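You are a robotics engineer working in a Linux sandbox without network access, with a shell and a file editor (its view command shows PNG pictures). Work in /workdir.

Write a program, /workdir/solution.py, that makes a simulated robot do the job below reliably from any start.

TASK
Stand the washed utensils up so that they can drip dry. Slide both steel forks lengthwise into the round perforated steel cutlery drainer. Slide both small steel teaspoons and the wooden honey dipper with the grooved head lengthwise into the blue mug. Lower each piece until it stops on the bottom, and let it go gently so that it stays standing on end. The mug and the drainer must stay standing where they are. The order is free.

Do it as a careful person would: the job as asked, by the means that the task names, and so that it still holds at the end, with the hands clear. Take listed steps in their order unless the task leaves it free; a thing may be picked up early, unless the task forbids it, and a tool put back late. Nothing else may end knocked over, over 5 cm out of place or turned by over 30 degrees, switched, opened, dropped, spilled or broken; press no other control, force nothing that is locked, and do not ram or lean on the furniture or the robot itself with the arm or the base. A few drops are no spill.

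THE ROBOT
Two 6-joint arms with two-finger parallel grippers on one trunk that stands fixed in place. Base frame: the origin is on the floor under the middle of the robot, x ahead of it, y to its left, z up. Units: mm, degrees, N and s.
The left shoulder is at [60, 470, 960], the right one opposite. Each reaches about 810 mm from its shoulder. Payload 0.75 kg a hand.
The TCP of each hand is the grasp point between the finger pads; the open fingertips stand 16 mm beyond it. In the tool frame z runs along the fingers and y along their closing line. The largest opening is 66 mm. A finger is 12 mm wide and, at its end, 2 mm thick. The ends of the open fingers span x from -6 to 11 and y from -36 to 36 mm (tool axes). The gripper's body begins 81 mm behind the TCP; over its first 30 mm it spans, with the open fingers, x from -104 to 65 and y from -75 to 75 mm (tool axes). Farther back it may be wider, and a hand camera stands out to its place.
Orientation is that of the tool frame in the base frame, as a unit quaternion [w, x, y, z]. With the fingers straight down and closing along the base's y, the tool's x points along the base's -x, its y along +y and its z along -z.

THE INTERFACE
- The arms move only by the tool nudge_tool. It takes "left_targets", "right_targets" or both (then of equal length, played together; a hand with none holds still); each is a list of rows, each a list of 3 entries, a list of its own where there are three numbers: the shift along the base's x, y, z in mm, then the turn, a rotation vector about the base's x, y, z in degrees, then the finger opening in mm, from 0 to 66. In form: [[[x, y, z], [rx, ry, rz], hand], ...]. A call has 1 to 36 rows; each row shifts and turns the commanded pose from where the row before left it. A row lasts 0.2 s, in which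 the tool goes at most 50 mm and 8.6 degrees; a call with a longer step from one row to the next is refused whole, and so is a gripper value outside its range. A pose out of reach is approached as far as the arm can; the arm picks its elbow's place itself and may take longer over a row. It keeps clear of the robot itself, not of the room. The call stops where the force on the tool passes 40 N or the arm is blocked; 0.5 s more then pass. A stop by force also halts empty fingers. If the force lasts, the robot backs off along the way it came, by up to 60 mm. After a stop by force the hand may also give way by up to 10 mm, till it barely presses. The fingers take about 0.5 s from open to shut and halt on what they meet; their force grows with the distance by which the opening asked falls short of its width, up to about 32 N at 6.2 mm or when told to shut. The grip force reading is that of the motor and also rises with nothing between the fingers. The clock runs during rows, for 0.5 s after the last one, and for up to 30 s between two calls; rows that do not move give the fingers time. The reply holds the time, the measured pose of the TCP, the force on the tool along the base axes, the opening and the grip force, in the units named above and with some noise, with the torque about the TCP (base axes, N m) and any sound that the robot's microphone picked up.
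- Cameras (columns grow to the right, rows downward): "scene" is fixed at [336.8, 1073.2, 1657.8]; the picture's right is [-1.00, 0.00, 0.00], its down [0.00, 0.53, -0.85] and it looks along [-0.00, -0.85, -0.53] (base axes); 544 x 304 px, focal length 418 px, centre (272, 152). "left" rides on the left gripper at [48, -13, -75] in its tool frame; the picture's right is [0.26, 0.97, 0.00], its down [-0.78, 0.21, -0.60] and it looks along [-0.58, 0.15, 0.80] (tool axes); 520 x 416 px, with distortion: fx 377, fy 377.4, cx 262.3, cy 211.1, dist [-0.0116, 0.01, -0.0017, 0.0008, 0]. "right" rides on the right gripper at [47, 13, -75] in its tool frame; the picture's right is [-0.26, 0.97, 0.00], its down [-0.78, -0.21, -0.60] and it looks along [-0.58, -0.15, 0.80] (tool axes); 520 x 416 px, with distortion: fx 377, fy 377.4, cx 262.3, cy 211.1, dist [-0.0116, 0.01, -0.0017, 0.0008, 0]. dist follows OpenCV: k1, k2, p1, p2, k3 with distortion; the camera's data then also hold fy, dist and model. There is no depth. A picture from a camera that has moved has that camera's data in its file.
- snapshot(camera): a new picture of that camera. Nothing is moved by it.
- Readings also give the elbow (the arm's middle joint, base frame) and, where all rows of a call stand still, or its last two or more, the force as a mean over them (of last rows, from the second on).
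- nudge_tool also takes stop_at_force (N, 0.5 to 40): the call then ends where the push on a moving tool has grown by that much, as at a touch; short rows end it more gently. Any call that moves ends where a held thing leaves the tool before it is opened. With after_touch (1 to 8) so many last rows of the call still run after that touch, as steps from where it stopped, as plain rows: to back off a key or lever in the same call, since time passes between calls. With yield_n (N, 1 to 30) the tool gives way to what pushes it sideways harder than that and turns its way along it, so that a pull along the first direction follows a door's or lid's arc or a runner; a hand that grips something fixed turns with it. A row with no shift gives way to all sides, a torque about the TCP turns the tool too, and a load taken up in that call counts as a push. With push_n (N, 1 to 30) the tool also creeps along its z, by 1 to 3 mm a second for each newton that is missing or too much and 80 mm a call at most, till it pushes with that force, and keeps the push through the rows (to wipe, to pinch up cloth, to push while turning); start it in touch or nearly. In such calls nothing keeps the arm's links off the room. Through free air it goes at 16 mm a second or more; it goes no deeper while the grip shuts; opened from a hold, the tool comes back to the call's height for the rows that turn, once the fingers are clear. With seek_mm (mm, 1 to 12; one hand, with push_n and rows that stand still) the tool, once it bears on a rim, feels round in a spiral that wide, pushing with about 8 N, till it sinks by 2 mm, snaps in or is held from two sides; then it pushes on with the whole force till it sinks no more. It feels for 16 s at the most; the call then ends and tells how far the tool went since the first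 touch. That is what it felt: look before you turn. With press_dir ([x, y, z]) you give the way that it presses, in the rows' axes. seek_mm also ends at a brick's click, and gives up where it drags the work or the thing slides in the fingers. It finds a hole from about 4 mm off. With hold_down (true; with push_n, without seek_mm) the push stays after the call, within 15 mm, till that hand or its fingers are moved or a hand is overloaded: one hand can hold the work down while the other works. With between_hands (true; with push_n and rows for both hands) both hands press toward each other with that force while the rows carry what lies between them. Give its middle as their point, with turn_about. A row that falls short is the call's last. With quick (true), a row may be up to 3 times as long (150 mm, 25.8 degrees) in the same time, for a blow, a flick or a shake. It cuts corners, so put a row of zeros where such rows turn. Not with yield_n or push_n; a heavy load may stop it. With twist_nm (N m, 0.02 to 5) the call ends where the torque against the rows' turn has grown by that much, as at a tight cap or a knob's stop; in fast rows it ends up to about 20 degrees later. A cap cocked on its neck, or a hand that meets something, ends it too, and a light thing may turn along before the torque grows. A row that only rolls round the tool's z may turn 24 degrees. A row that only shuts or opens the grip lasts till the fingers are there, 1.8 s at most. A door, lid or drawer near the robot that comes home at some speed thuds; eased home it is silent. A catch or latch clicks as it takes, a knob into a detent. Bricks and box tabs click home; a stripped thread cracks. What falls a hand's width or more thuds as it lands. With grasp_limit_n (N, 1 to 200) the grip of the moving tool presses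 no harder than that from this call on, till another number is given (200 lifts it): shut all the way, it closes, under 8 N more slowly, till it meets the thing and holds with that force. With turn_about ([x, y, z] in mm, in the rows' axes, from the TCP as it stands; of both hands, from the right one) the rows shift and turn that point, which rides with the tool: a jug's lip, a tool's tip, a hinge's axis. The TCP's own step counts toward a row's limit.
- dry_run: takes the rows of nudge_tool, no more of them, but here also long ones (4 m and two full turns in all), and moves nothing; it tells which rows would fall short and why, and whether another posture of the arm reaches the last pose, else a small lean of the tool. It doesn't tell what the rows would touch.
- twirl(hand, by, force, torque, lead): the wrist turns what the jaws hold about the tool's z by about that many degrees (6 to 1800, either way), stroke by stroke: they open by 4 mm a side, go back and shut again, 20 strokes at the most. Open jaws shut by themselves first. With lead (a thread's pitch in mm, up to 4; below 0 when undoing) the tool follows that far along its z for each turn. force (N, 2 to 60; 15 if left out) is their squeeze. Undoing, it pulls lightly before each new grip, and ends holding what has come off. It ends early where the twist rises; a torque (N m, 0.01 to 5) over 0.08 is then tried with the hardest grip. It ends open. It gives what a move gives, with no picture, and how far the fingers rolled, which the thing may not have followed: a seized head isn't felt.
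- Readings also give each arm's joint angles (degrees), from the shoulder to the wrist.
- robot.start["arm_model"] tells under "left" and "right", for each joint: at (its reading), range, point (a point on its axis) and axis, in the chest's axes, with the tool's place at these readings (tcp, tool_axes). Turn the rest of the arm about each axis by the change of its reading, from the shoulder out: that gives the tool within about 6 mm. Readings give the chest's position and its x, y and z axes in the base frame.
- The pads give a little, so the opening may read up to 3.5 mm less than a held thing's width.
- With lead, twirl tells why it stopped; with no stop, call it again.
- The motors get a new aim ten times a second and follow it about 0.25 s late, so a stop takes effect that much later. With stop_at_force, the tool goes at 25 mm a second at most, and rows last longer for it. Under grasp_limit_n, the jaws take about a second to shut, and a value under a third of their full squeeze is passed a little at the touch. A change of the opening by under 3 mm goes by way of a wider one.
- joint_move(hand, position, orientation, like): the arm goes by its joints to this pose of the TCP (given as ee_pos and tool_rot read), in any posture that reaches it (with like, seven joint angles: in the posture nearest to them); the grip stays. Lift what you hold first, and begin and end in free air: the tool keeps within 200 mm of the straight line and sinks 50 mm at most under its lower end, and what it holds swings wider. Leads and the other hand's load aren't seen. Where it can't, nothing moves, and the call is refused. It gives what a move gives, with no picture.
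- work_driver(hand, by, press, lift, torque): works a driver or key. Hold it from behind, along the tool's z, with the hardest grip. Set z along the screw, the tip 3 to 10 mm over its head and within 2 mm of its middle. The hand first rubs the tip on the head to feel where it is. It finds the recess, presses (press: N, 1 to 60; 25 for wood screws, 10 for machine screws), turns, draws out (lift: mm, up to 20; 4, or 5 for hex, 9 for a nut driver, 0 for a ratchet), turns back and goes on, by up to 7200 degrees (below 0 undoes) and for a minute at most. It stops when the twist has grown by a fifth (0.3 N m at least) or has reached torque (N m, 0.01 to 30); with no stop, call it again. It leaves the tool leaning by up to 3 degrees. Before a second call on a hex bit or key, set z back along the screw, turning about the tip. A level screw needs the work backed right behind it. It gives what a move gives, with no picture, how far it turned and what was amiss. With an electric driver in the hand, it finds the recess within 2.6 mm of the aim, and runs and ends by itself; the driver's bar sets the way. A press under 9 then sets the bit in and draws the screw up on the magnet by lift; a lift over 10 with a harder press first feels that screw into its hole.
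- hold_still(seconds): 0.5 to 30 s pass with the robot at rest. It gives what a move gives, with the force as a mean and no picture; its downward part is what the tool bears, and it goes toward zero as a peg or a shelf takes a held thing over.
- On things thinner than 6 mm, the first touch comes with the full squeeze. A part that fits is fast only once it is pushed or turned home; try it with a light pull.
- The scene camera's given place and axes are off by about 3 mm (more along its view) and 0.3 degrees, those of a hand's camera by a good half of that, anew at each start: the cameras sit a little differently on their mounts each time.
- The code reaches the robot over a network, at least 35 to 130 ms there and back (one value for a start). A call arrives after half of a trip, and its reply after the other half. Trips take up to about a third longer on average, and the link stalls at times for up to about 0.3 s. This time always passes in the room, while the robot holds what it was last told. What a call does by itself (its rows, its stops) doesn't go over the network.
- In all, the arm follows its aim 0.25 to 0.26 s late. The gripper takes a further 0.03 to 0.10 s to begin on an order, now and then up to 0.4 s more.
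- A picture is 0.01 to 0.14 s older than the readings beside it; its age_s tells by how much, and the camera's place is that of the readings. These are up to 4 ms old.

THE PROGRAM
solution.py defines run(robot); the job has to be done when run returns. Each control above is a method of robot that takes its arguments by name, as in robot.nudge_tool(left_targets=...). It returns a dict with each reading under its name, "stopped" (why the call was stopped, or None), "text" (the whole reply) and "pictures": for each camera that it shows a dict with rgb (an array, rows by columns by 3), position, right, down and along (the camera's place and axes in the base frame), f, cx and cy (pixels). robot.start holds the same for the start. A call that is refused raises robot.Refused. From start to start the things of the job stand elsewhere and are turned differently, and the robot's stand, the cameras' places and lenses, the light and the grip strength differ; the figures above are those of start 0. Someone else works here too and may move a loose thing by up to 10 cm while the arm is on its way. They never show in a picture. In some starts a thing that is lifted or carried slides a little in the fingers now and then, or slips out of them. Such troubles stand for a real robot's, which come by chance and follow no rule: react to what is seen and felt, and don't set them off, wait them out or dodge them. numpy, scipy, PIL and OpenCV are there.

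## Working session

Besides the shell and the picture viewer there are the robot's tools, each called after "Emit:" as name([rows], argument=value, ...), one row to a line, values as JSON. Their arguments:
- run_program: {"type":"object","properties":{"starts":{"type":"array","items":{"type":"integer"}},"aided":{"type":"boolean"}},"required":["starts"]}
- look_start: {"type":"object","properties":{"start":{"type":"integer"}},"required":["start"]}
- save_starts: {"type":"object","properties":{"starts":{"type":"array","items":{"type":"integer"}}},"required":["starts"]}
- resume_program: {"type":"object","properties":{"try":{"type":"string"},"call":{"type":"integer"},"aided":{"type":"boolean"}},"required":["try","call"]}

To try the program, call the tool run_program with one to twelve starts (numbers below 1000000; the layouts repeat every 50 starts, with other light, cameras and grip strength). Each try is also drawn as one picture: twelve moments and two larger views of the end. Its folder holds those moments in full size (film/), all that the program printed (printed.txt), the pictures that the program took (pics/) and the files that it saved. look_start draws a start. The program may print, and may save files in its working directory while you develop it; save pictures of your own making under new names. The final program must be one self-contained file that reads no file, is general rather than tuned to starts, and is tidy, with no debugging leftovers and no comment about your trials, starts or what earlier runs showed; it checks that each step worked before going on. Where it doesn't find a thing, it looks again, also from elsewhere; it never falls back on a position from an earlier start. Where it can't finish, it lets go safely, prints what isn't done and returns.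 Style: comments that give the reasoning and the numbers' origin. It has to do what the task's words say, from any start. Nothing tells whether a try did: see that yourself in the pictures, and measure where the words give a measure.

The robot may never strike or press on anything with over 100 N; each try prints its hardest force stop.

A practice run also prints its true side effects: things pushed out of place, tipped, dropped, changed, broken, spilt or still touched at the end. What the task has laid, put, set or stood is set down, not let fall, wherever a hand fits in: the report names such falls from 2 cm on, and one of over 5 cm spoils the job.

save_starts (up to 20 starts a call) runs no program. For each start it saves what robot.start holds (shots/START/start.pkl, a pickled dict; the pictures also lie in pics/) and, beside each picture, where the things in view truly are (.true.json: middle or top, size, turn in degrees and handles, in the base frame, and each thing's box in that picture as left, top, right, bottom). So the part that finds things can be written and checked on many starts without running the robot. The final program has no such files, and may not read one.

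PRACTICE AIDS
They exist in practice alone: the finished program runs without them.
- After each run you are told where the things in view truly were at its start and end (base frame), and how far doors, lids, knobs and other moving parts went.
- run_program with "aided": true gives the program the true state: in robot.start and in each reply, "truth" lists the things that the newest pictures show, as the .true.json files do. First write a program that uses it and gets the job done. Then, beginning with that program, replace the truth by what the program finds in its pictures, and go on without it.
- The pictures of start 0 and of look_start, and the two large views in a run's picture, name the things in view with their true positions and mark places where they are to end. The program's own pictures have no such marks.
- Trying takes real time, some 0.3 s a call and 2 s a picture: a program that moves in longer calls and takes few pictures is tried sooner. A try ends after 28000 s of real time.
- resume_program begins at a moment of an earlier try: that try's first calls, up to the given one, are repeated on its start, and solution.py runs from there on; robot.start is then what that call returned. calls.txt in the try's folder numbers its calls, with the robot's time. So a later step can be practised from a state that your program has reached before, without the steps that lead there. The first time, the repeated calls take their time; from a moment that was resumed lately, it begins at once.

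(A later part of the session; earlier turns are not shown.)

Emit:
run_program(starts=[6,12,14,10,33,47], aided=true)

```text
start 6: the program ran to its end; ended at 1140 s after 609 calls; force stops 0; side effects: none; picture: runs/017_start6/film.png
truly, at the start (base frame, mm): fork middle [289.0, -336.0, 911.0], turned -83.0 degrees; fork middle [355.0, -330.0, 911.0], turned -90.0 degrees; teaspoon middle [279.0, 157.0, 907.0], turned 88.0 degrees; small spoon middle [359.0, 184.0, 902.0], turned 0.0 degrees; honey dipper middle [419.0, -278.0, 909.0], turned 0.0 degrees; black plate middle [469.0, -29.0, 1168.0], turned -80.0 degrees; mug middle [347.0, -127.0, 947.0], turned 83.0 degrees; drinking glass middle [505.0, -103.0, 1034.0], turned -89.0 degrees; drinking glass middle [541.0, 63.0, 1034.0], turned -10.0 degrees; cutlery drainer middle [560.0, -229.0, 967.0], turned -72.0 degrees; deep bowl middle [570.0, -12.0, 1158.0], turned -77.0 degrees; dish cloth middle [567.0, -364.0, 910.0], its own corners [[466.0, -320.0, 903.0], [474.0, -417.0, 912.0], [664.0, -380.0, 919.0], [662.0, -334.0, 903.0]], 39% lying open; drinking glass middle [573.0, -91.0, 1034.0], turned -69.0 degrees; bamboo dish rack middle [601.0, -6.0, 1021.0], turned -80.0 degrees; nylon fork middle [650.0, -214.0, 998.0], turned -21.0 degrees; flowered plate middle [617.0, -3.0, 1183.0], turned -77.0 degrees
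truly, at the end (base frame, mm): fork middle [535.0, -261.0, 998.0], turned 46.0 degrees; fork middle [583.0, -266.0, 999.0], turned 105.0 degrees; teaspoon middle [328.0, 89.0, 907.0], turned 101.0 degrees; small spoon middle [342.0, -155.0, 962.0], turned 11.0 degrees; honey dipper middle [374.0, -143.0, 985.0], turned 7.0 degrees; mug middle [347.0, -127.0, 947.0], turned 83.0 degrees; dish cloth middle [567.0, -364.0, 910.0], its own corners [[466.0, -320.0, 903.0], [474.0, -418.0, 913.0], [664.0, -380.0, 919.0], [662.0, -334.0, 903.0]], 39% lying open; cutlery drainer middle [563.0, -229.0, 967.0], turned -74.0 degrees; drinking glass middle [505.0, -103.0, 1034.0], turned -89.0 degrees; black plate middle [469.0, -29.0, 1168.0], turned -80.0 degrees; nylon fork middle [650.0, -214.0, 998.0], turned -21.0 degrees; drinking glass middle [573.0, -91.0, 1034.0], turned -69.0 degrees
Setback: the teaspoon is no longer where it was seen.
Setback: the fingers shut to 0 mm on a handle of 8 mm.
Setback: the fingers shut to 0 mm on a handle of 8 mm.
Setback: the fingers shut to 0 mm on a handle of 8 mm.
Not done: a teaspoon is not standing in the mug.

start 12: the program ran to its end; ended at 1007 s after 550 calls; force stops 0; side effects: none; picture: runs/017_start12/film.png
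truly, at the start (base frame, mm): fork middle [345.0, -280.0, 911.0], turned -90.0 degrees; cutlery drainer top [610.0, -178.0, 903.0], turned -90.0 degrees; fork middle [405.0, -280.0, 911.0], turned -90.0 degrees; teaspoon middle [372.0, 106.0, 907.0], turned 17.0 degrees; small spoon middle [409.0, 234.0, 902.0], turned 0.0 degrees; honey dipper middle [469.0, -228.0, 909.0], turned 0.0 degrees; mug middle [349.0, -50.0, 947.0], turned 104.0 degrees; black plate middle [519.0, 21.0, 1168.0], turned -80.0 degrees; drinking glass middle [555.0, -53.0, 1034.0], turned -89.0 degrees; cutlery drainer middle [610.0, -179.0, 967.0], turned -72.0 degrees; drinking glass middle [591.0, 113.0, 1034.0], turned -10.0 degrees; dish cloth middle [617.0, -314.0, 910.0], its own corners [[516.0, -270.0, 903.0], [524.0, -367.0, 912.0], [714.0, -330.0, 919.0], [712.0, -284.0, 903.0]], 39% lying open; drinking glass middle [623.0, -41.0, 1034.0], turned -69.0 degrees; deep bowl middle [620.0, 38.0, 1158.0], turned -77.0 degrees; bamboo dish rack middle [651.0, 44.0, 1021.0], turned -80.0 degrees; utensil pot middle [709.0, -138.0, 963.0], turned -90.0 degrees
truly, at the end (base frame, mm): fork middle [583.0, -176.0, 988.0], turned 27.0 degrees; fork middle [601.0, -220.0, 999.0], turned 75.0 degrees; teaspoon middle [364.0, -53.0, 969.0], turned -91.0 degrees; mug top [353.0, -67.0, 907.0], turned 103.0 degrees; small spoon middle [371.0, -79.0, 972.0], turned 5.0 degrees; honey dipper middle [326.0, -61.0, 984.0], turned -11.0 degrees; black plate middle [519.0, 21.0, 1168.0], turned -80.0 degrees; drinking glass middle [591.0, 113.0, 1034.0], turned -10.0 degrees; mug middle [349.0, -50.0, 947.0], turned 103.0 degrees; dish cloth middle [617.0, -314.0, 910.0], its own corners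 [[516.0, -270.0, 903.0], [524.0, -368.0, 913.0], [714.0, -330.0, 919.0], [712.0, -284.0, 903.0]], 39% lying open; cutlery drainer middle [609.0, -178.0, 967.0], turned -71.0 degrees
truly, parts that move: tap spout turns from -15 (shut) to 50 (open) degrees: 0 at the start, 0 to 0 on the way, 0 at the end; pan cupboard door turns from 0 (shut) to 92 (open) degrees: 0 at the start, 0 to 0 on the way, 0 at the end
Setback: the fork is no longer where it was seen.
Setback: the fingers shut to 0 mm on a handle of 9 mm.
Setback: the left arm was stopped: stopped in row 4 (left hand): the held thing left the tool; the commanded pose is now the measured one.
All five pieces were stood up.

start 14: the program ran to its end; ended at 765 s after 392 calls; force stops 0; side effects: none; picture: runs/017_start14/film.png
truly, at the start (base frame, mm): fork middle [345.0, -230.0, 911.0], turned -90.0 degrees; fork middle [424.0, -160.0, 911.0], turned -90.0 degrees; teaspoon middle [357.0, 231.0, 907.0], turned 91.0 degrees; small spoon middle [409.0, 284.0, 902.0], turned 0.0 degrees; honey dipper middle [469.0, -178.0, 909.0], turned 0.0 degrees; mug middle [354.0, 40.0, 947.0], turned -33.0 degrees; black plate middle [519.0, 71.0, 1168.0], turned -80.0 degrees; drinking glass middle [555.0, -3.0, 1034.0], turned -89.0 degrees; drinking glass middle [591.0, 163.0, 1034.0], turned -10.0 degrees; cutlery drainer middle [582.0, -143.0, 967.0], turned -97.0 degrees; deep bowl middle [620.0, 88.0, 1158.0], turned -77.0 degrees; drinking glass middle [623.0, 9.0, 1034.0], turned -69.0 degrees; bamboo dish rack middle [651.0, 94.0, 1021.0], turned -80.0 degrees; flowered plate middle [667.0, 97.0, 1183.0], turned -77.0 degrees; drinking glass middle [692.0, 21.0, 1034.0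], turned -51.0 degrees; grey-rimmed plate middle [695.0, 106.0, 1158.0], turned -78.0 degrees
truly, at the end (base frame, mm): fork middle [550.0, -173.0, 999.0], turned 49.0 degrees; fork middle [599.0, -181.0, 999.0], turned 107.0 degrees; teaspoon middle [349.0, 24.0, 975.0], turned 114.0 degrees; mug top [339.0, 50.0, 907.0], turned -33.0 degrees; small spoon middle [333.0, 27.0, 972.0], turned 25.0 degrees; honey dipper middle [358.0, 49.0, 976.0], turned -142.0 degrees; black plate middle [519.0, 71.0, 1168.0], turned -80.0 degrees; mug middle [354.0, 40.0, 947.0], turned -33.0 degrees; deep bowl middle [620.0, 88.0, 1158.0], turned -77.0 degrees; dish cloth middle [617.0, -264.0, 910.0], its own corners [[516.0, -220.0, 903.0], [524.0, -318.0, 912.0], [714.0, -280.0, 919.0], [712.0, -234.0, 903.0]], 39% lying open; cutlery drainer middle [581.0, -144.0, 967.0], turned -97.0 degrees; tap spout middle [699.0, -606.0, 1189.0], turned to 0.0 degrees (shut -15.0, open 50.0)
truly, parts that move: tap spout turns from -15 (shut) to 50 (open) degrees: 0 at the start, 0 to 0 on the way, 0 at the end
Setback: the right arm was stopped: stopped in row 2 (right hand): the held thing left the tool; the commanded pose is now the measured one.
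All five pieces were stood up.

start 10: the program ran to its end; ended at 650 s after 322 calls; force stops 0; side effects: none; picture: runs/017_start10/film.png
truly, at the start (base frame, mm): fork middle [286.0, -327.0, 911.0], turned -78.0 degrees; fork middle [355.0, -330.0, 911.0], turned -90.0 degrees; teaspoon middle [263.0, 141.0, 907.0], turned -91.0 degrees; small spoon middle [359.0, 184.0, 902.0], turned 0.0 degrees; honey dipper middle [419.0, -278.0, 909.0], turned 0.0 degrees; mug middle [305.0, -137.0, 947.0], turned 20.0 degrees; cutlery drainer middle [560.0, -229.0, 967.0], turned -72.0 degrees; dish cloth middle [567.0, -364.0, 910.0], its own corners [[466.0, -320.0, 903.0], [474.0, -418.0, 912.0], [664.0, -380.0, 919.0], [662.0, -334.0, 903.0]], 39% lying open; drinking glass middle [505.0, -103.0, 1034.0], turned -89.0 degrees; nylon fork middle [649.0, -214.0, 998.0], turned -21.0 degrees; black plate middle [469.0, -29.0, 1168.0], turned -80.0 degrees; utensil pot middle [659.0, -188.0, 963.0], turned -90.0 degrees; deep nylon spoon middle [687.0, -198.0, 1021.0], turned -61.0 degrees; sponge middle [705.0, -314.0, 962.0]; drinking glass middle [642.0, -79.0, 1034.0], turned -51.0 degrees; deep bowl middle [570.0, -12.0, 1158.0], turned -77.0 degrees
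truly, at the end (base frame, mm): fork middle [528.0, -256.0, 999.0], turned 54.0 degrees; cutlery drainer top [560.0, -228.0, 903.0], turned -90.0 degrees; fork middle [580.0, -267.0, 999.0], turned 112.0 degrees; teaspoon middle [314.0, -160.0, 976.0], turned 168.0 degrees; small spoon middle [284.0, -169.0, 973.0], turned 6.0 degrees; honey dipper middle [295.0, -114.0, 985.0], turned -87.0 degrees; mug middle [305.0, -137.0, 947.0], turned 20.0 degrees; dish cloth middle [567.0, -364.0, 910.0], its own corners [[466.0, -320.0, 903.0], [474.0, -418.0, 912.0], [664.0, -380.0, 919.0], [662.0, -334.0, 903.0]], 39% lying open; cutlery drainer middle [560.0, -229.0, 967.0], turned -72.0 degrees; drinking glass middle [505.0, -103.0, 1034.0], turned -89.0 degrees; drinking glass middle [541.0, 63.0, 1034.0], turned -10.0 degrees; black plate middle [469.0, -29.0, 1168.0], turned -80.0 degrees; nylon fork middle [649.0, -214.0, 998.0], turned -21.0 degrees; drinking glass middle [573.0, -91.0, 1034.0], turned -69.0 degrees
All five pieces were stood up.

start 33: the program ran to its end; ended at 867 s after 446 calls; force stops 0; side effects: none; picture: runs/017_start33/film.png
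truly, at the start (base frame, mm): fork middle [303.0, -300.0, 911.0], turned -95.0 degrees; fork middle [355.0, -280.0, 911.0], turned -90.0 degrees; teaspoon middle [289.0, 145.0, 907.0], turned 98.0 degrees; small spoon middle [359.0, 234.0, 902.0], turned 0.0 degrees; honey dipper middle [419.0, -228.0, 909.0], turned 0.0 degrees; mug middle [326.0, -25.0, 947.0], turned 90.0 degrees; drinking glass middle [505.0, -53.0, 1034.0], turned -89.0 degrees; cutlery drainer middle [560.0, -179.0, 967.0], turned -72.0 degrees; dish cloth middle [567.0, -314.0, 910.0], its own corners [[466.0, -270.0, 903.0], [474.0, -367.0, 912.0], [664.0, -330.0, 919.0], [662.0, -284.0, 903.0]], 39% lying open; black plate middle [469.0, 21.0, 1168.0], turned -80.0 degrees; drinking glass middle [573.0, -41.0, 1034.0], turned -69.0 degrees; nylon fork middle [650.0, -164.0, 998.0], turned -21.0 degrees; utensil pot middle [659.0, -138.0, 963.0], turned -90.0 degrees; deep nylon spoon middle [687.0, -148.0, 1021.0], turned -61.0 degrees; deep bowl middle [570.0, 38.0, 1158.0], turned -77.0 degrees; drinking glass middle [642.0, -28.0, 1034.0], turned -51.0 degrees
truly, at the end (base frame, mm): fork middle [539.0, -215.0, 998.0], turned 59.0 degrees; cutlery drainer top [560.0, -178.0, 903.0], turned -90.0 degrees; fork middle [591.0, -202.0, 1001.0], turned 125.0 degrees; teaspoon middle [341.0, -44.0, 968.0], turned 138.0 degrees; mug top [326.0, -43.0, 907.0], turned 90.0 degrees; small spoon middle [319.0, -58.0, 967.0], turned -7.0 degrees; honey dipper middle [307.0, -33.0, 986.0], turned 10.0 degrees; black plate middle [469.0, 21.0, 1168.0], turned -80.0 degrees; dish cloth middle [567.0, -314.0, 910.0], its own corners [[465.0, -271.0, 903.0], [474.0, -368.0, 914.0], [664.0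, -330.0, 919.0], [662.0, -284.0, 903.0]], 38% lying open; cutlery drainer middle [560.0, -179.0, 967.0], turned -72.0 degrees; deep bowl middle [570.0, 38.0, 1158.0], turned -77.0 degrees; tap spout middle [649.0, -656.0, 1189.0], turned to 0.0 degrees (shut -15.0, open 50.0); drinking glass middle [505.0, -53.0, 1034.0], turned -89.0 degrees; mug middle [326.0, -25.0, 947.0], turned 90.0 degrees; flowered plate middle [617.0, 47.0, 1183.0], turned -77.0 degrees; nylon fork middle [650.0, -164.0, 998.0], turned -21.0 degrees
truly, parts that move: tap spout turns from -15 (shut) to 50 (open) degrees: 0 at the start, 0 to 0 on the way, 0 at the end
Setback: the fingers shut to 0 mm on a handle of 8 mm.
All five pieces were stood up.

start 47: the program ran to its end; ended at 947 s after 522 calls; force stops 0; side effects: none; picture: runs/017_start47/film.png
truly, at the start (base frame, mm): fork middle [330.0, -288.0, 912.0], turned -83.0 degrees; cutlery drainer top [572.0, -141.0, 903.0], turned 71.0 degrees; fork middle [405.0, -230.0, 911.0], turned -90.0 degrees; teaspoon middle [340.0, 246.0, 907.0], turned 107.0 degrees; small spoon middle [409.0, 284.0, 902.0], turned 0.0 degrees; honey dipper middle [469.0, -178.0, 909.0], turned 0.0 degrees; mug middle [381.0, -34.0, 947.0], turned 124.0 degrees; black plate middle [519.0, 71.0, 1168.0], turned -80.0 degrees; drinking glass middle [555.0, -3.0, 1034.0], turned -89.0 degrees; drinking glass middle [591.0, 163.0, 1034.0], turned -10.0 degrees; drinking glass middle [623.0, 9.0, 1034.0], turned -69.0 degrees; deep bowl middle [620.0, 88.0, 1158.0], turned -77.0 degrees; cutlery drainer middle [572.0, -140.0, 967.0], turned 89.0 degrees; bamboo dish rack middle [651.0, 94.0, 1021.0], turned -80.0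 degrees; flowered plate middle [667.0, 97.0, 1183.0], turned -77.0 degrees; drinking glass middle [692.0, 21.0, 1034.0], turned -51.0 degrees
truly, at the end (base frame, mm): fork middle [546.0, -172.0, 998.0], turned 57.0 degrees; fork middle [599.0, -168.0, 1001.0], turned 113.0 degrees; teaspoon middle [401.0, -66.0, 970.0], turned 92.0 degrees; small spoon middle [390.0, -77.0, 973.0], turned 3.0 degrees; honey dipper middle [365.0, -35.0, 985.0], turned -52.0 degrees; black plate middle [519.0, 71.0, 1168.0], turned -80.0 degrees; deep bowl middle [620.0, 88.0, 1158.0], turned -77.0 degrees; dish cloth middle [617.0, -264.0, 910.0], its own corners [[516.0, -220.0, 903.0], [524.0, -318.0, 912.0], [714.0, -280.0, 919.0], [712.0, -234.0, 903.0]], 39% lying open; cutlery drainer middle [572.0, -140.0, 967.0], turned 89.0 degrees; mug middle [381.0, -34.0, 947.0], turned 124.0 degrees; tap spout middle [699.0, -606.0, 1189.0], turned to 0.0 degrees (shut -15.0, open 50.0); flowered plate middle [667.0, 97.0, 1183.0], turned -77.0 degrees
truly, parts that move: tap spout turns from -15 (shut) to 50 (open) degrees: 0 at the start, 0 to 0 on the way, 0 at the end
Setback: the fingers shut to 0 mm on a handle of 11 mm.
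Setback: the fork is no longer where it was seen.
All five pieces were stood up.
```

```bash
cd /workdir; ls; ls runs | tail -20; wc -l src/*.py dev/*.py
```

```text
build.sh
dev
pics
runs
shots
solution.py
src
start0
v
012_start3
013_start10
013_start5
013_start6
013_start7
014_start2
015_start10
015_start5
015_start6
015_start7
016_start12
016_start14
016_start16
016_start6
017_start10
017_start12
017_start14
017_start33
017_start47
017_start6
    13 src/00_head.py
   133 src/10_geometry.py
   232 src/20_views.py
   425 src/30_things.py
   128 src/40_arm.py
   232 src/50_room.py
   400 src/60_job.py
    14 dev/anch.py
    31 dev/arm2.py
    44 dev/ba.py
    54 dev/base.py
     7 dev/c1.py
    18 dev/c2.py
    15 dev/c3.py
    13 dev/d1.py
    15 dev/e1.py
    24 dev/e2.py
    14 dev/e3.py
    17 dev/e4.py
    13 dev/e5.py
     8 dev/ed.py
    26 dev/ev.py
    46 dev/fake.py
    30 dev/fitm.py
    20 dev/fs.py
    13 dev/fw.py
    17 dev/g1.py
     9 dev/h1.py
    20 dev/hook.py
     9 dev/k0.py
    43 dev/k1.py
     9 dev/k2.py
     9 dev/k3.py
    15 dev/k4.py
     8 dev/k5.py
    26 dev/k6.py
    17 dev/lay.py
    17 dev/m1.py
    35 dev/off.py
    13 dev/p1.py
    18 dev/p2.py
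    13 dev/p3.py
    12 dev/p4.py
    20 dev/p5.py
    22 dev/p6.py
    19 dev/p7.py
    16 dev/p8.py
    21 dev/proj0.py
    22 dev/q1.py
     9 dev/q2.py
    12 dev/q3.py
     8 dev/q4.py
     9 dev/q5.py
    17 dev/r1.py
    32 dev/replay.py
    30 dev/rp.py
    15 dev/s1.py
    10 dev/sag.py
    37 dev/sfm.py
    12 dev/sheet.py
    15 dev/st.py
    20 dev/t1.py
    15 dev/t2.py
    42 dev/t3.py
    10 dev/w1.py
     8 dev/w2.py
    27 dev/w3.py
    12 dev/x1.py
  2735 total
```

```bash
cd /workdir; cat src/00_head.py src/10_geometry.py src/20_views.py
```

```text
import contextlib
import copy
import itertools
import math
from collections import Counter
from functools import cached_property, partial

import cv2
import numpy as np
from scipy.ndimage import distance_transform_edt, gaussian_filter1d
from scipy.spatial.distance import cdist
from scipy.spatial.transform import Rotation

# ---------------------------------------------------------------- geometry

UP = np.array([0.0, 0.0, 1.0])
COUNTER = 900.0  # worktop height; every grasp confirms it by touch
REACH = np.array([150.0, -540.0]), np.array([750.0, 420.0])  # the corners of what is searched
FINGERTIP = 16.0  # fingertips beyond the TCP, from the robot's data sheet
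HOVER = 50.0  # fingertips over a piece for the close look: all of a fork is then in the picture
ENTRY = 60.0  # a hanging piece's head over the rim, as high as the handles that stand there
PICK_OPENING = 30.0  # 9 mm to spare each side of the widest handle, yet fits between two forks
RELEASE_OPENING = 24.0


def turn(axis, degrees):
    """Rotation matrix about "x", "y" or "z"."""
    c, s = math.cos(math.radians(degrees)), math.sin(math.radians(degrees))
    i, j = {"x": (1, 2), "y": (2, 0), "z": (0, 1)}[axis]
    matrix = np.eye(3)
    matrix[i, i], matrix[i, j], matrix[j, i], matrix[j, j] = c, -s, s, c
    return matrix


def from_rotvec(degrees):
    return Rotation.from_rotvec(degrees, degrees=True).as_matrix()


def to_rotvec(matrix):
    return Rotation.from_matrix(matrix).as_rotvec(degrees=True)


def times(matrices, vectors):
    return np.einsum("nij,nj->ni", matrices, vectors)


def unit(vectors):
    return vectors / (np.linalg.norm(vectors, axis=-1, keepdims=True) + 1e-12)


def level(degrees):
    """Horizontal unit vector(s) with that bearing."""
    angle = np.radians(degrees)
    return np.stack([np.cos(angle), np.sin(angle), np.zeros_like(angle)], axis=-1)


def disc(radius, spacing):
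    """Level points that fill a circle round the origin evenly."""
    return np.vstack([reach * level(np.linspace(0, 360, int(6.3 * reach / spacing) + 1, False))
                      for reach in np.arange(0, radius, spacing)])


def bearing(vector):
    return math.degrees(math.atan2(vector[1], vector[0]))


def frame(x, toward):
    """Axes with that x, and with z as near to `toward` as can be."""
    y = unit(np.cross(toward, x))
    return np.column_stack([x, y, np.cross(x, y)])


def wrapped(degrees):
    return (degrees + 180.0) % 360.0 - 180.0


class Pose:
    """A frame: its origin and its axes (as columns) in the parent frame."""

    def __init__(self, at, axes):
        self.at, self.axes = np.asarray(at, float), axes

    def __matmul__(self, other):
        return Pose(self.out(other.at), self.axes @ other.axes)

    def inverse(self):
        return Pose(-self.at @ self.axes, self.axes.T)

    def out(self, points):
        return np.asarray(points, float) @ self.axes.T + self.at

    def into(self, points):
        return (np.asarray(points, float) - self.at) @ self.axes

    def shifted(self, by):
        return Pose(self.at + by, self.axes)


class Kinematics:
    """Closed-form model of one arm. Link lengths are those of robot.start["arm_model"]."""

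    UPPER_ARM = np.array([60.0, 0.0, 300.0])
    FOREARM = 300.0
    HAND = 199.8

    def __init__(self, side, start):
        model = start["arm_model"][side]
        self.sign = 1.0 if side == "right" else -1.0  # the left arm mirrors the right
        self.shoulder = np.add(model["point"][1], start["chest position"])
        # The third of the seven listed joints is locked.
        self.low, self.high = np.delete(model["range"], 2, axis=0).T

    def pose(self, q):
        upper = turn("z", self.sign * q[0]) @ turn("y", q[1])
        fore = upper @ turn("y", q[2])
        axes = fore @ turn("z", self.sign * q[3]) @ turn("y", q[4]) @ turn("z", self.sign * q[5])
        wrist = self.shoulder + upper @ self.UPPER_ARM + fore[:, 2] * self.FOREARM
        return Pose(wrist + axes[:, 2] * self.HAND, axes)

    def joints(self, pose):
        """Elbow-up joint angles for a tool pose; beyond reach, those of the stretched arm."""
        wrist = pose.at - pose.axes[:, 2] * self.HAND - self.shoulder
        upper, fore = np.linalg.norm(self.UPPER_ARM), self.FOREARM
        cosine = min(1.0, max(-1.0, (wrist @ wrist - upper ** 2 - fore ** 2) / (2 * upper * fore)))
        bend = math.acos(cosine)
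        crank = math.atan2(self.UPPER_ARM[0], self.UPPER_ARM[2])
        waist = bearing(wrist)
        lift = math.degrees(math.atan2(math.hypot(*wrist[:2]), wrist[2]) - crank
                            - math.atan2(fore * math.sin(bend), upper + fore * cosine))
        elbow = math.degrees(bend + crank)
        rest = (turn("z", waist) @ turn("y", lift + elbow)).T @ pose.axes
        return np.array([self.sign * waist, lift, elbow, self.sign * bearing(rest[:, 2]),
                         math.degrees(math.acos(min(1.0, max(-1.0, rest[2, 2])))),
                         self.sign * bearing([-rest[2, 0], rest[2, 1]])])

    def room(self, pose):
        """Degrees left to the nearest joint limit, straight wrist or stretched elbow. At 30
        degrees the elbow has only 8 mm of reach to spare, and the arm's sag can use that up."""
        q = self.joints(pose)
        return min((q - self.low).min(), (self.high - q).min(), q[2] - 30.0, q[4] - 12.0)

    def flank(self, pose):
        """To which side of the arm the fingers point, as 1 or -1. With a piece upright, the
        wrist's stops keep the hand from getting to the other side."""
        return math.copysign(1, self.joints(pose)[3])

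# ---------------------------------------------------------------- pictures and self-calibration

# Corners of one finger in tool axes, y counted from its pad; traced in the hand pictures.
FINGER = np.array([[7.5, 0, 16], [-5, 0, 16], [7.5, 2, 16], [-5, 2, 16],
                   [29, 1, -50], [-28, 1, -50], [29, 25, -50], [-28, 25, -50]], float)
BLURS = (4.0, 2.0, 0.7)  # px; outlines are fitted from coarse to fine


class View:
    """One hand-camera picture, undistorted, with the arm readings that go with it."""

    def __init__(self, picture, arm):
        self.arm, self.joints = arm, arm.model.joints(arm.reading)
        given = Pose(picture["position"], np.column_stack(
            [picture["right"], picture["down"], picture["along"]]))
        self.mount = arm.reading.inverse() @ given
        self.focal = np.array([picture["f"], picture.get("fy", picture["f"])])
        self.centre = np.array([picture["cx"], picture["cy"]])
        lens = np.array([[self.focal[0], 0, self.centre[0]],
                         [0, self.focal[1], self.centre[1]], [0, 0, 1]])
        self.rgb = cv2.undistort(np.ascontiguousarray(picture["rgb"], np.uint8), lens,
                                 np.array(picture.get("dist", np.zeros(5)), float))
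        self.gap = arm.gap

    def tool(self, errors=None):
        errors = self.arm.errors if errors is None else errors
        return self.arm.model.pose(self.joints + errors[:6])

    def eye(self, errors=None):
        """The camera in the tool frame."""
        errors = self.arm.errors if errors is None else errors
        return self.mount @ Pose(errors[6:9], from_rotvec(errors[9:]))

    def camera(self, errors=None):
        return self.tool(errors) @ self.eye(errors)

    def pixels(self, points, camera=None):
        seen = (camera or self.camera()).into(points)
        return seen[..., :2] / np.maximum(seen[..., 2:], 1.0) * self.focal + self.centre

    def rays(self, pixels):
        return np.column_stack([(pixels - self.centre) / self.focal, np.ones(len(pixels))])

    @cached_property
    def free(self):
        """0 on the fingers and at the picture's border, else 1."""
        mask = np.zeros(self.rgb.shape[:2], np.uint8)
        mask[1:-1, 1:-1] = 1
        for side in (-1, 1):
            corners = (FINGER + [0, self.gap / 2, 0]) * [1, side, 1]
            cv2.fillConvexPoly(mask, cv2.convexHull(np.int32(self.pixels(corners, self.eye()))), 0)
        return np.float32(cv2.erode(mask, np.ones((9, 9), np.uint8)))

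    def sample(self, image, pixels):
        """The image's values at a 2-d array of pixels; 0 outside the picture."""
        return cv2.remap(image, np.float32(pixels), None, cv2.INTER_LINEAR)

    @cached_property
    def logs(self):
        return np.log(cv2.GaussianBlur(np.float32(self.rgb), (0, 0), 0.7) + 5)

    @cached_property
    def warmth(self):
        """log(red / blue): shadows leave it alone, and a colour cast only adds a constant."""
        return cv2.GaussianBlur(self.logs[..., 0] - self.logs[..., 2], (0, 0), 0.8)

    @cached_property
    def edges(self):
        """Per blur width: edge direction as (cos 2a, sin 2a) times a strength that saturates
        near 1, so faint outlines count like glints and clutter averages out; then `free`."""
        along = cross = power = 0.0
        for channel in (self.logs.mean(axis=2), 3 * self.warmth):
            dx, dy = (cv2.Scharr(channel, -1, *order) / 32 for order in ((1, 0), (0, 1)))
            along, cross = along + dx * dx - dy * dy, cross + 2 * dx * dy
            power = power + dx * dx + dy * dy
        scale = self.free / (2 * cv2.GaussianBlur(power, (0, 0), 2.0) + 0.025 ** 2)
        return {blur: np.dstack([cv2.GaussianBlur(along * scale, (0, 0), blur),
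                                 cv2.GaussianBlur(cross * scale, (0, 0), blur), self.free])
                for blur in BLURS}

    @cached_property
    def features(self):
        """Rays and RootSIFT descriptors; the low threshold picks up the wood's grain."""
        grey = cv2.cvtColor(self.rgb, cv2.COLOR_RGB2GRAY)
        mask = cv2.erode(np.uint8(self.free), np.ones((13, 13), np.uint8))
        points, marks = cv2.SIFT_create(1200, contrastThreshold=0.012).detectAndCompute(grey, mask)
        if len(points) < 2:
            return np.zeros((0, 3)), np.zeros((0, 128))
        return (self.rays(np.array([point.pt for point in points])),
                np.sqrt(marks / marks.sum(axis=1, keepdims=True)))

    def grain(self, cells):
        """The wood's fine pattern at a grid of points 1 mm apart; 0 where no wood shows."""
        pixels = self.pixels(cells)
        tint = cv2.GaussianBlur(self.sample(self.warmth, pixels), (0, 0), 1.5) - self.arm.wood
        wood = cv2.erode(np.float32((self.sample(self.free, pixels) > 0.99) & (np.abs(tint) < 0.06)),
                         np.ones((7, 7), np.uint8))
        light = self.sample(self.logs.mean(axis=2), pixels)
        fine, coarse = (cv2.GaussianBlur(light * wood, (0, 0), blur)
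                        / (cv2.GaussianBlur(wood, (0, 0), blur) + 1e-6) for blur in (1, 4))
        return np.tanh((fine - coarse) / 0.02) * wood  # streaks differ by 2 %; shadows count no more

    def without(self, outline):
        """A copy in which the edges on and within a closed 3-d outline are wiped out."""
        keep, pixels = np.ones_like(self.free), [np.int32(self.pixels(outline))]
        cv2.fillPoly(keep, pixels, 0)
        cv2.polylines(keep, pixels, True, 0, 8)
        view = copy.copy(self)
        view.edges = {blur: field * np.dstack([keep, keep, self.free])
                      for blur, field in self.edges.items()}
        return view

    def against(self, other, motion):
        """A copy with only the edges that another picture from the same place lacks. Its camera
        is moved by `motion`, which brings the thing that has moved to a common place."""
        view = copy.copy(self)
        view.edges = {blur: field - other.edges[blur] * np.float32([1, 1, 0])
                      for blur, field in self.edges.items()}
        view.mount = self.tool().inverse() @ motion @ self.tool() @ self.mount
        return view


def robust_fit(misfit, start, spread, scales):
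    """Gauss-Newton fit with Gaussian priors and a Cauchy loss that narrows step by step.

    misfit(x) gives the residuals and their weights."""
    x = np.array(start, float)
    for scale in scales:
        residual, weight = misfit(x)
        weight = weight / np.sqrt(scale ** 2 + residual ** 2)
        slope = np.column_stack([(misfit(x + 1e-3 * step)[0] - residual) * 1e3 * weight
                                 for step in np.eye(len(x))])
        x -= np.linalg.solve(slope.T @ slope + np.diag(spread ** -2.0),
                             slope.T @ (residual * weight) + x * spread ** -2.0)
    return x


class Calibration:
    """Finds by how much the hands truly lie off their readings.

    The error behaves like a fixed offset of each joint plus a slightly shifted camera mount.
    Those twelve numbers per arm are first chosen so that rays to the same feature in different
    pictures meet. That leaves each arm up to 20 mm off as a whole. The wood's grain then takes
    this out: seen from anywhere, by either arm, it has to fall on the same place of the worktop."""

    # Expected sizes: six joints (degrees), the mount's shift (mm) and its turn (degrees).
    SPREAD = np.array([1.0, 0.5, 0.7, 4, 4, 4, 2, 2, 2.5, 0.2, 0.2, 0.2])
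    PATCH = 50  # mm; spans some ten streaks of grain

    def __init__(self, arms, views):
        self.arms, self.views = arms, views
        self.pairs = list(itertools.combinations(range(len(views)), 2))

    def feature_matches(self):
        """Yields two views' numbers, a ray in each, and a weight."""
        for one, two in self.pairs:
            (rays, marks), (other_rays, other_marks) = (self.views[k].features for k in (one, two))
            camera, other = (self.views[k].camera() for k in (one, two))
            if (min(len(rays), len(other_rays)) < 10 or camera.axes[:, 2] @ other.axes[:, 2] < 0.7
                    or np.linalg.norm(camera.at - other.at) < 25):
                continue
            likeness = marks @ other_marks.T
            best = likeness.argmax(axis=1)
            second, first = np.partition(likeness, -2, axis=1)[:, -2:].T
            good = np.flatnonzero((1 - first < 0.6 * (1 - second))  # Lowe's ratio test, squared
                                  & (likeness.argmax(axis=0)[best] == np.arange(len(best))))
            # Matches of one pair share its reading noise, so a pair counts as 15 at most.
            for k in good if len(good) >= 10 else ():
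                yield one, two, rays[k], other_rays[best[k]], min(1, (15 / len(good)) ** 0.5)

    def grain_matches(self, reach):
        """Likewise for patches of grain, sought so many mm around. The weight is a matrix, since
        a patch tells its place far better across the streaks than along them."""
        x, y = np.mgrid[REACH[0][0]:REACH[1][0], REACH[0][1]:REACH[1][1]]
        cells, size = np.dstack([x, y, np.full_like(x, COUNTER)]), self.PATCH
        grains = [view.grain(cells) for view in self.views]
        corners = list(itertools.product(*(range(reach, n - size - reach, 30) for n in x.shape)))
        shown = [{(i, j) for i, j in corners if np.mean(grain[i:i + size, j:j + size] != 0) > 0.5}
                 for grain in grains]
        for one, two in self.pairs:
            for i, j in sorted(shown[one] & shown[two]):
                fits = cv2.matchTemplate(
                    grains[two][i - reach:i + size + reach, j - reach:j + size + reach],
                    grains[one][i:i + size, j:j + size], cv2.TM_CCORR_NORMED)
                if fits.max() < 0.4:
                    continue
                # The middle and the spread of the peak's top give the shift and how sure it is.
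                top = np.maximum(fits - 0.8 * fits.max(), 0)
                shifts, shares = np.argwhere(top) - reach, top[top > 0]
                spread = np.cov(shifts.T, aweights=shares, ddof=0) + 0.2 * np.eye(2)
                middle = cells[i + size // 2, j + size // 2]
                places = middle, middle + np.append(np.average(shifts, 0, shares), 0)
                yield (one, two, *(self.views[k].camera().into(place)
                                   for k, place in zip((one, two), places)),
                       0.5 * np.linalg.inv(np.linalg.cholesky(spread)))

    def fit(self, features, grain, scales):
        """Sets the arms' errors by those matches; gives how many grain matches then agree."""
        tables = [[np.array(column) for column in zip(*matches)] for matches in (features, grain)]

        def misfit(x):
            errors = dict(zip(self.arms, x.reshape(-1, 12)))
            cameras = [view.camera(errors[view.arm]) for view in self.views]
            at, axes = np.array([c.at for c in cameras]), np.array([c.axes for c in cameras])
            one, two, rays, other_rays, weight = tables[0]
            a, b = times(axes[one], rays), times(axes[two], other_rays)
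            across_a, across_b = np.cross(at[one] - at[two], a), np.cross(at[one] - at[two], b)
            pixels = (self.views[0].focal[0] * (across_a * b).sum(1)  # Sampson's distance
                      / np.sqrt((across_a ** 2 + across_b ** 2).sum(1)))
            if not grain:
                return pixels, weight
            one, two, rays, other_rays, weights = tables[1]
            a, b = times(axes[one], rays), times(axes[two], other_rays)
            apart = (at[one] + a * (COUNTER - at[one, 2:]) / a[:, 2:]
                     - at[two] - b * (COUNTER - at[two, 2:]) / b[:, 2:])
            return (np.append(pixels, times(weights, apart[:, :2])),
                    np.append(weight, np.ones(2 * len(grain))))

        x = robust_fit(misfit, np.concatenate([arm.errors for arm in self.arms]),
                       np.tile(self.SPREAD, len(self.arms)), scales)
        for arm, errors in zip(self.arms, x.reshape(-1, 12)):
            arm.errors = errors
        return int((np.abs(misfit(x)[0][len(features):]).reshape(-1, 2).max(axis=1) < 1).sum())

    def solve(self):
        features, agreeing = list(self.feature_matches()), 0
        if features:
            self.fit(features, [], (30, 20, 12, 8, 5, 3, 2, 1.5, 1, 0.7))
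            for reach, scales in ((24, (10, 6, 4, 2, 1, 0.7)), (12, (1, 0.7, 0.7))):
                agreeing = self.fit(features, list(self.grain_matches(reach)), scales)
        return agreeing
```

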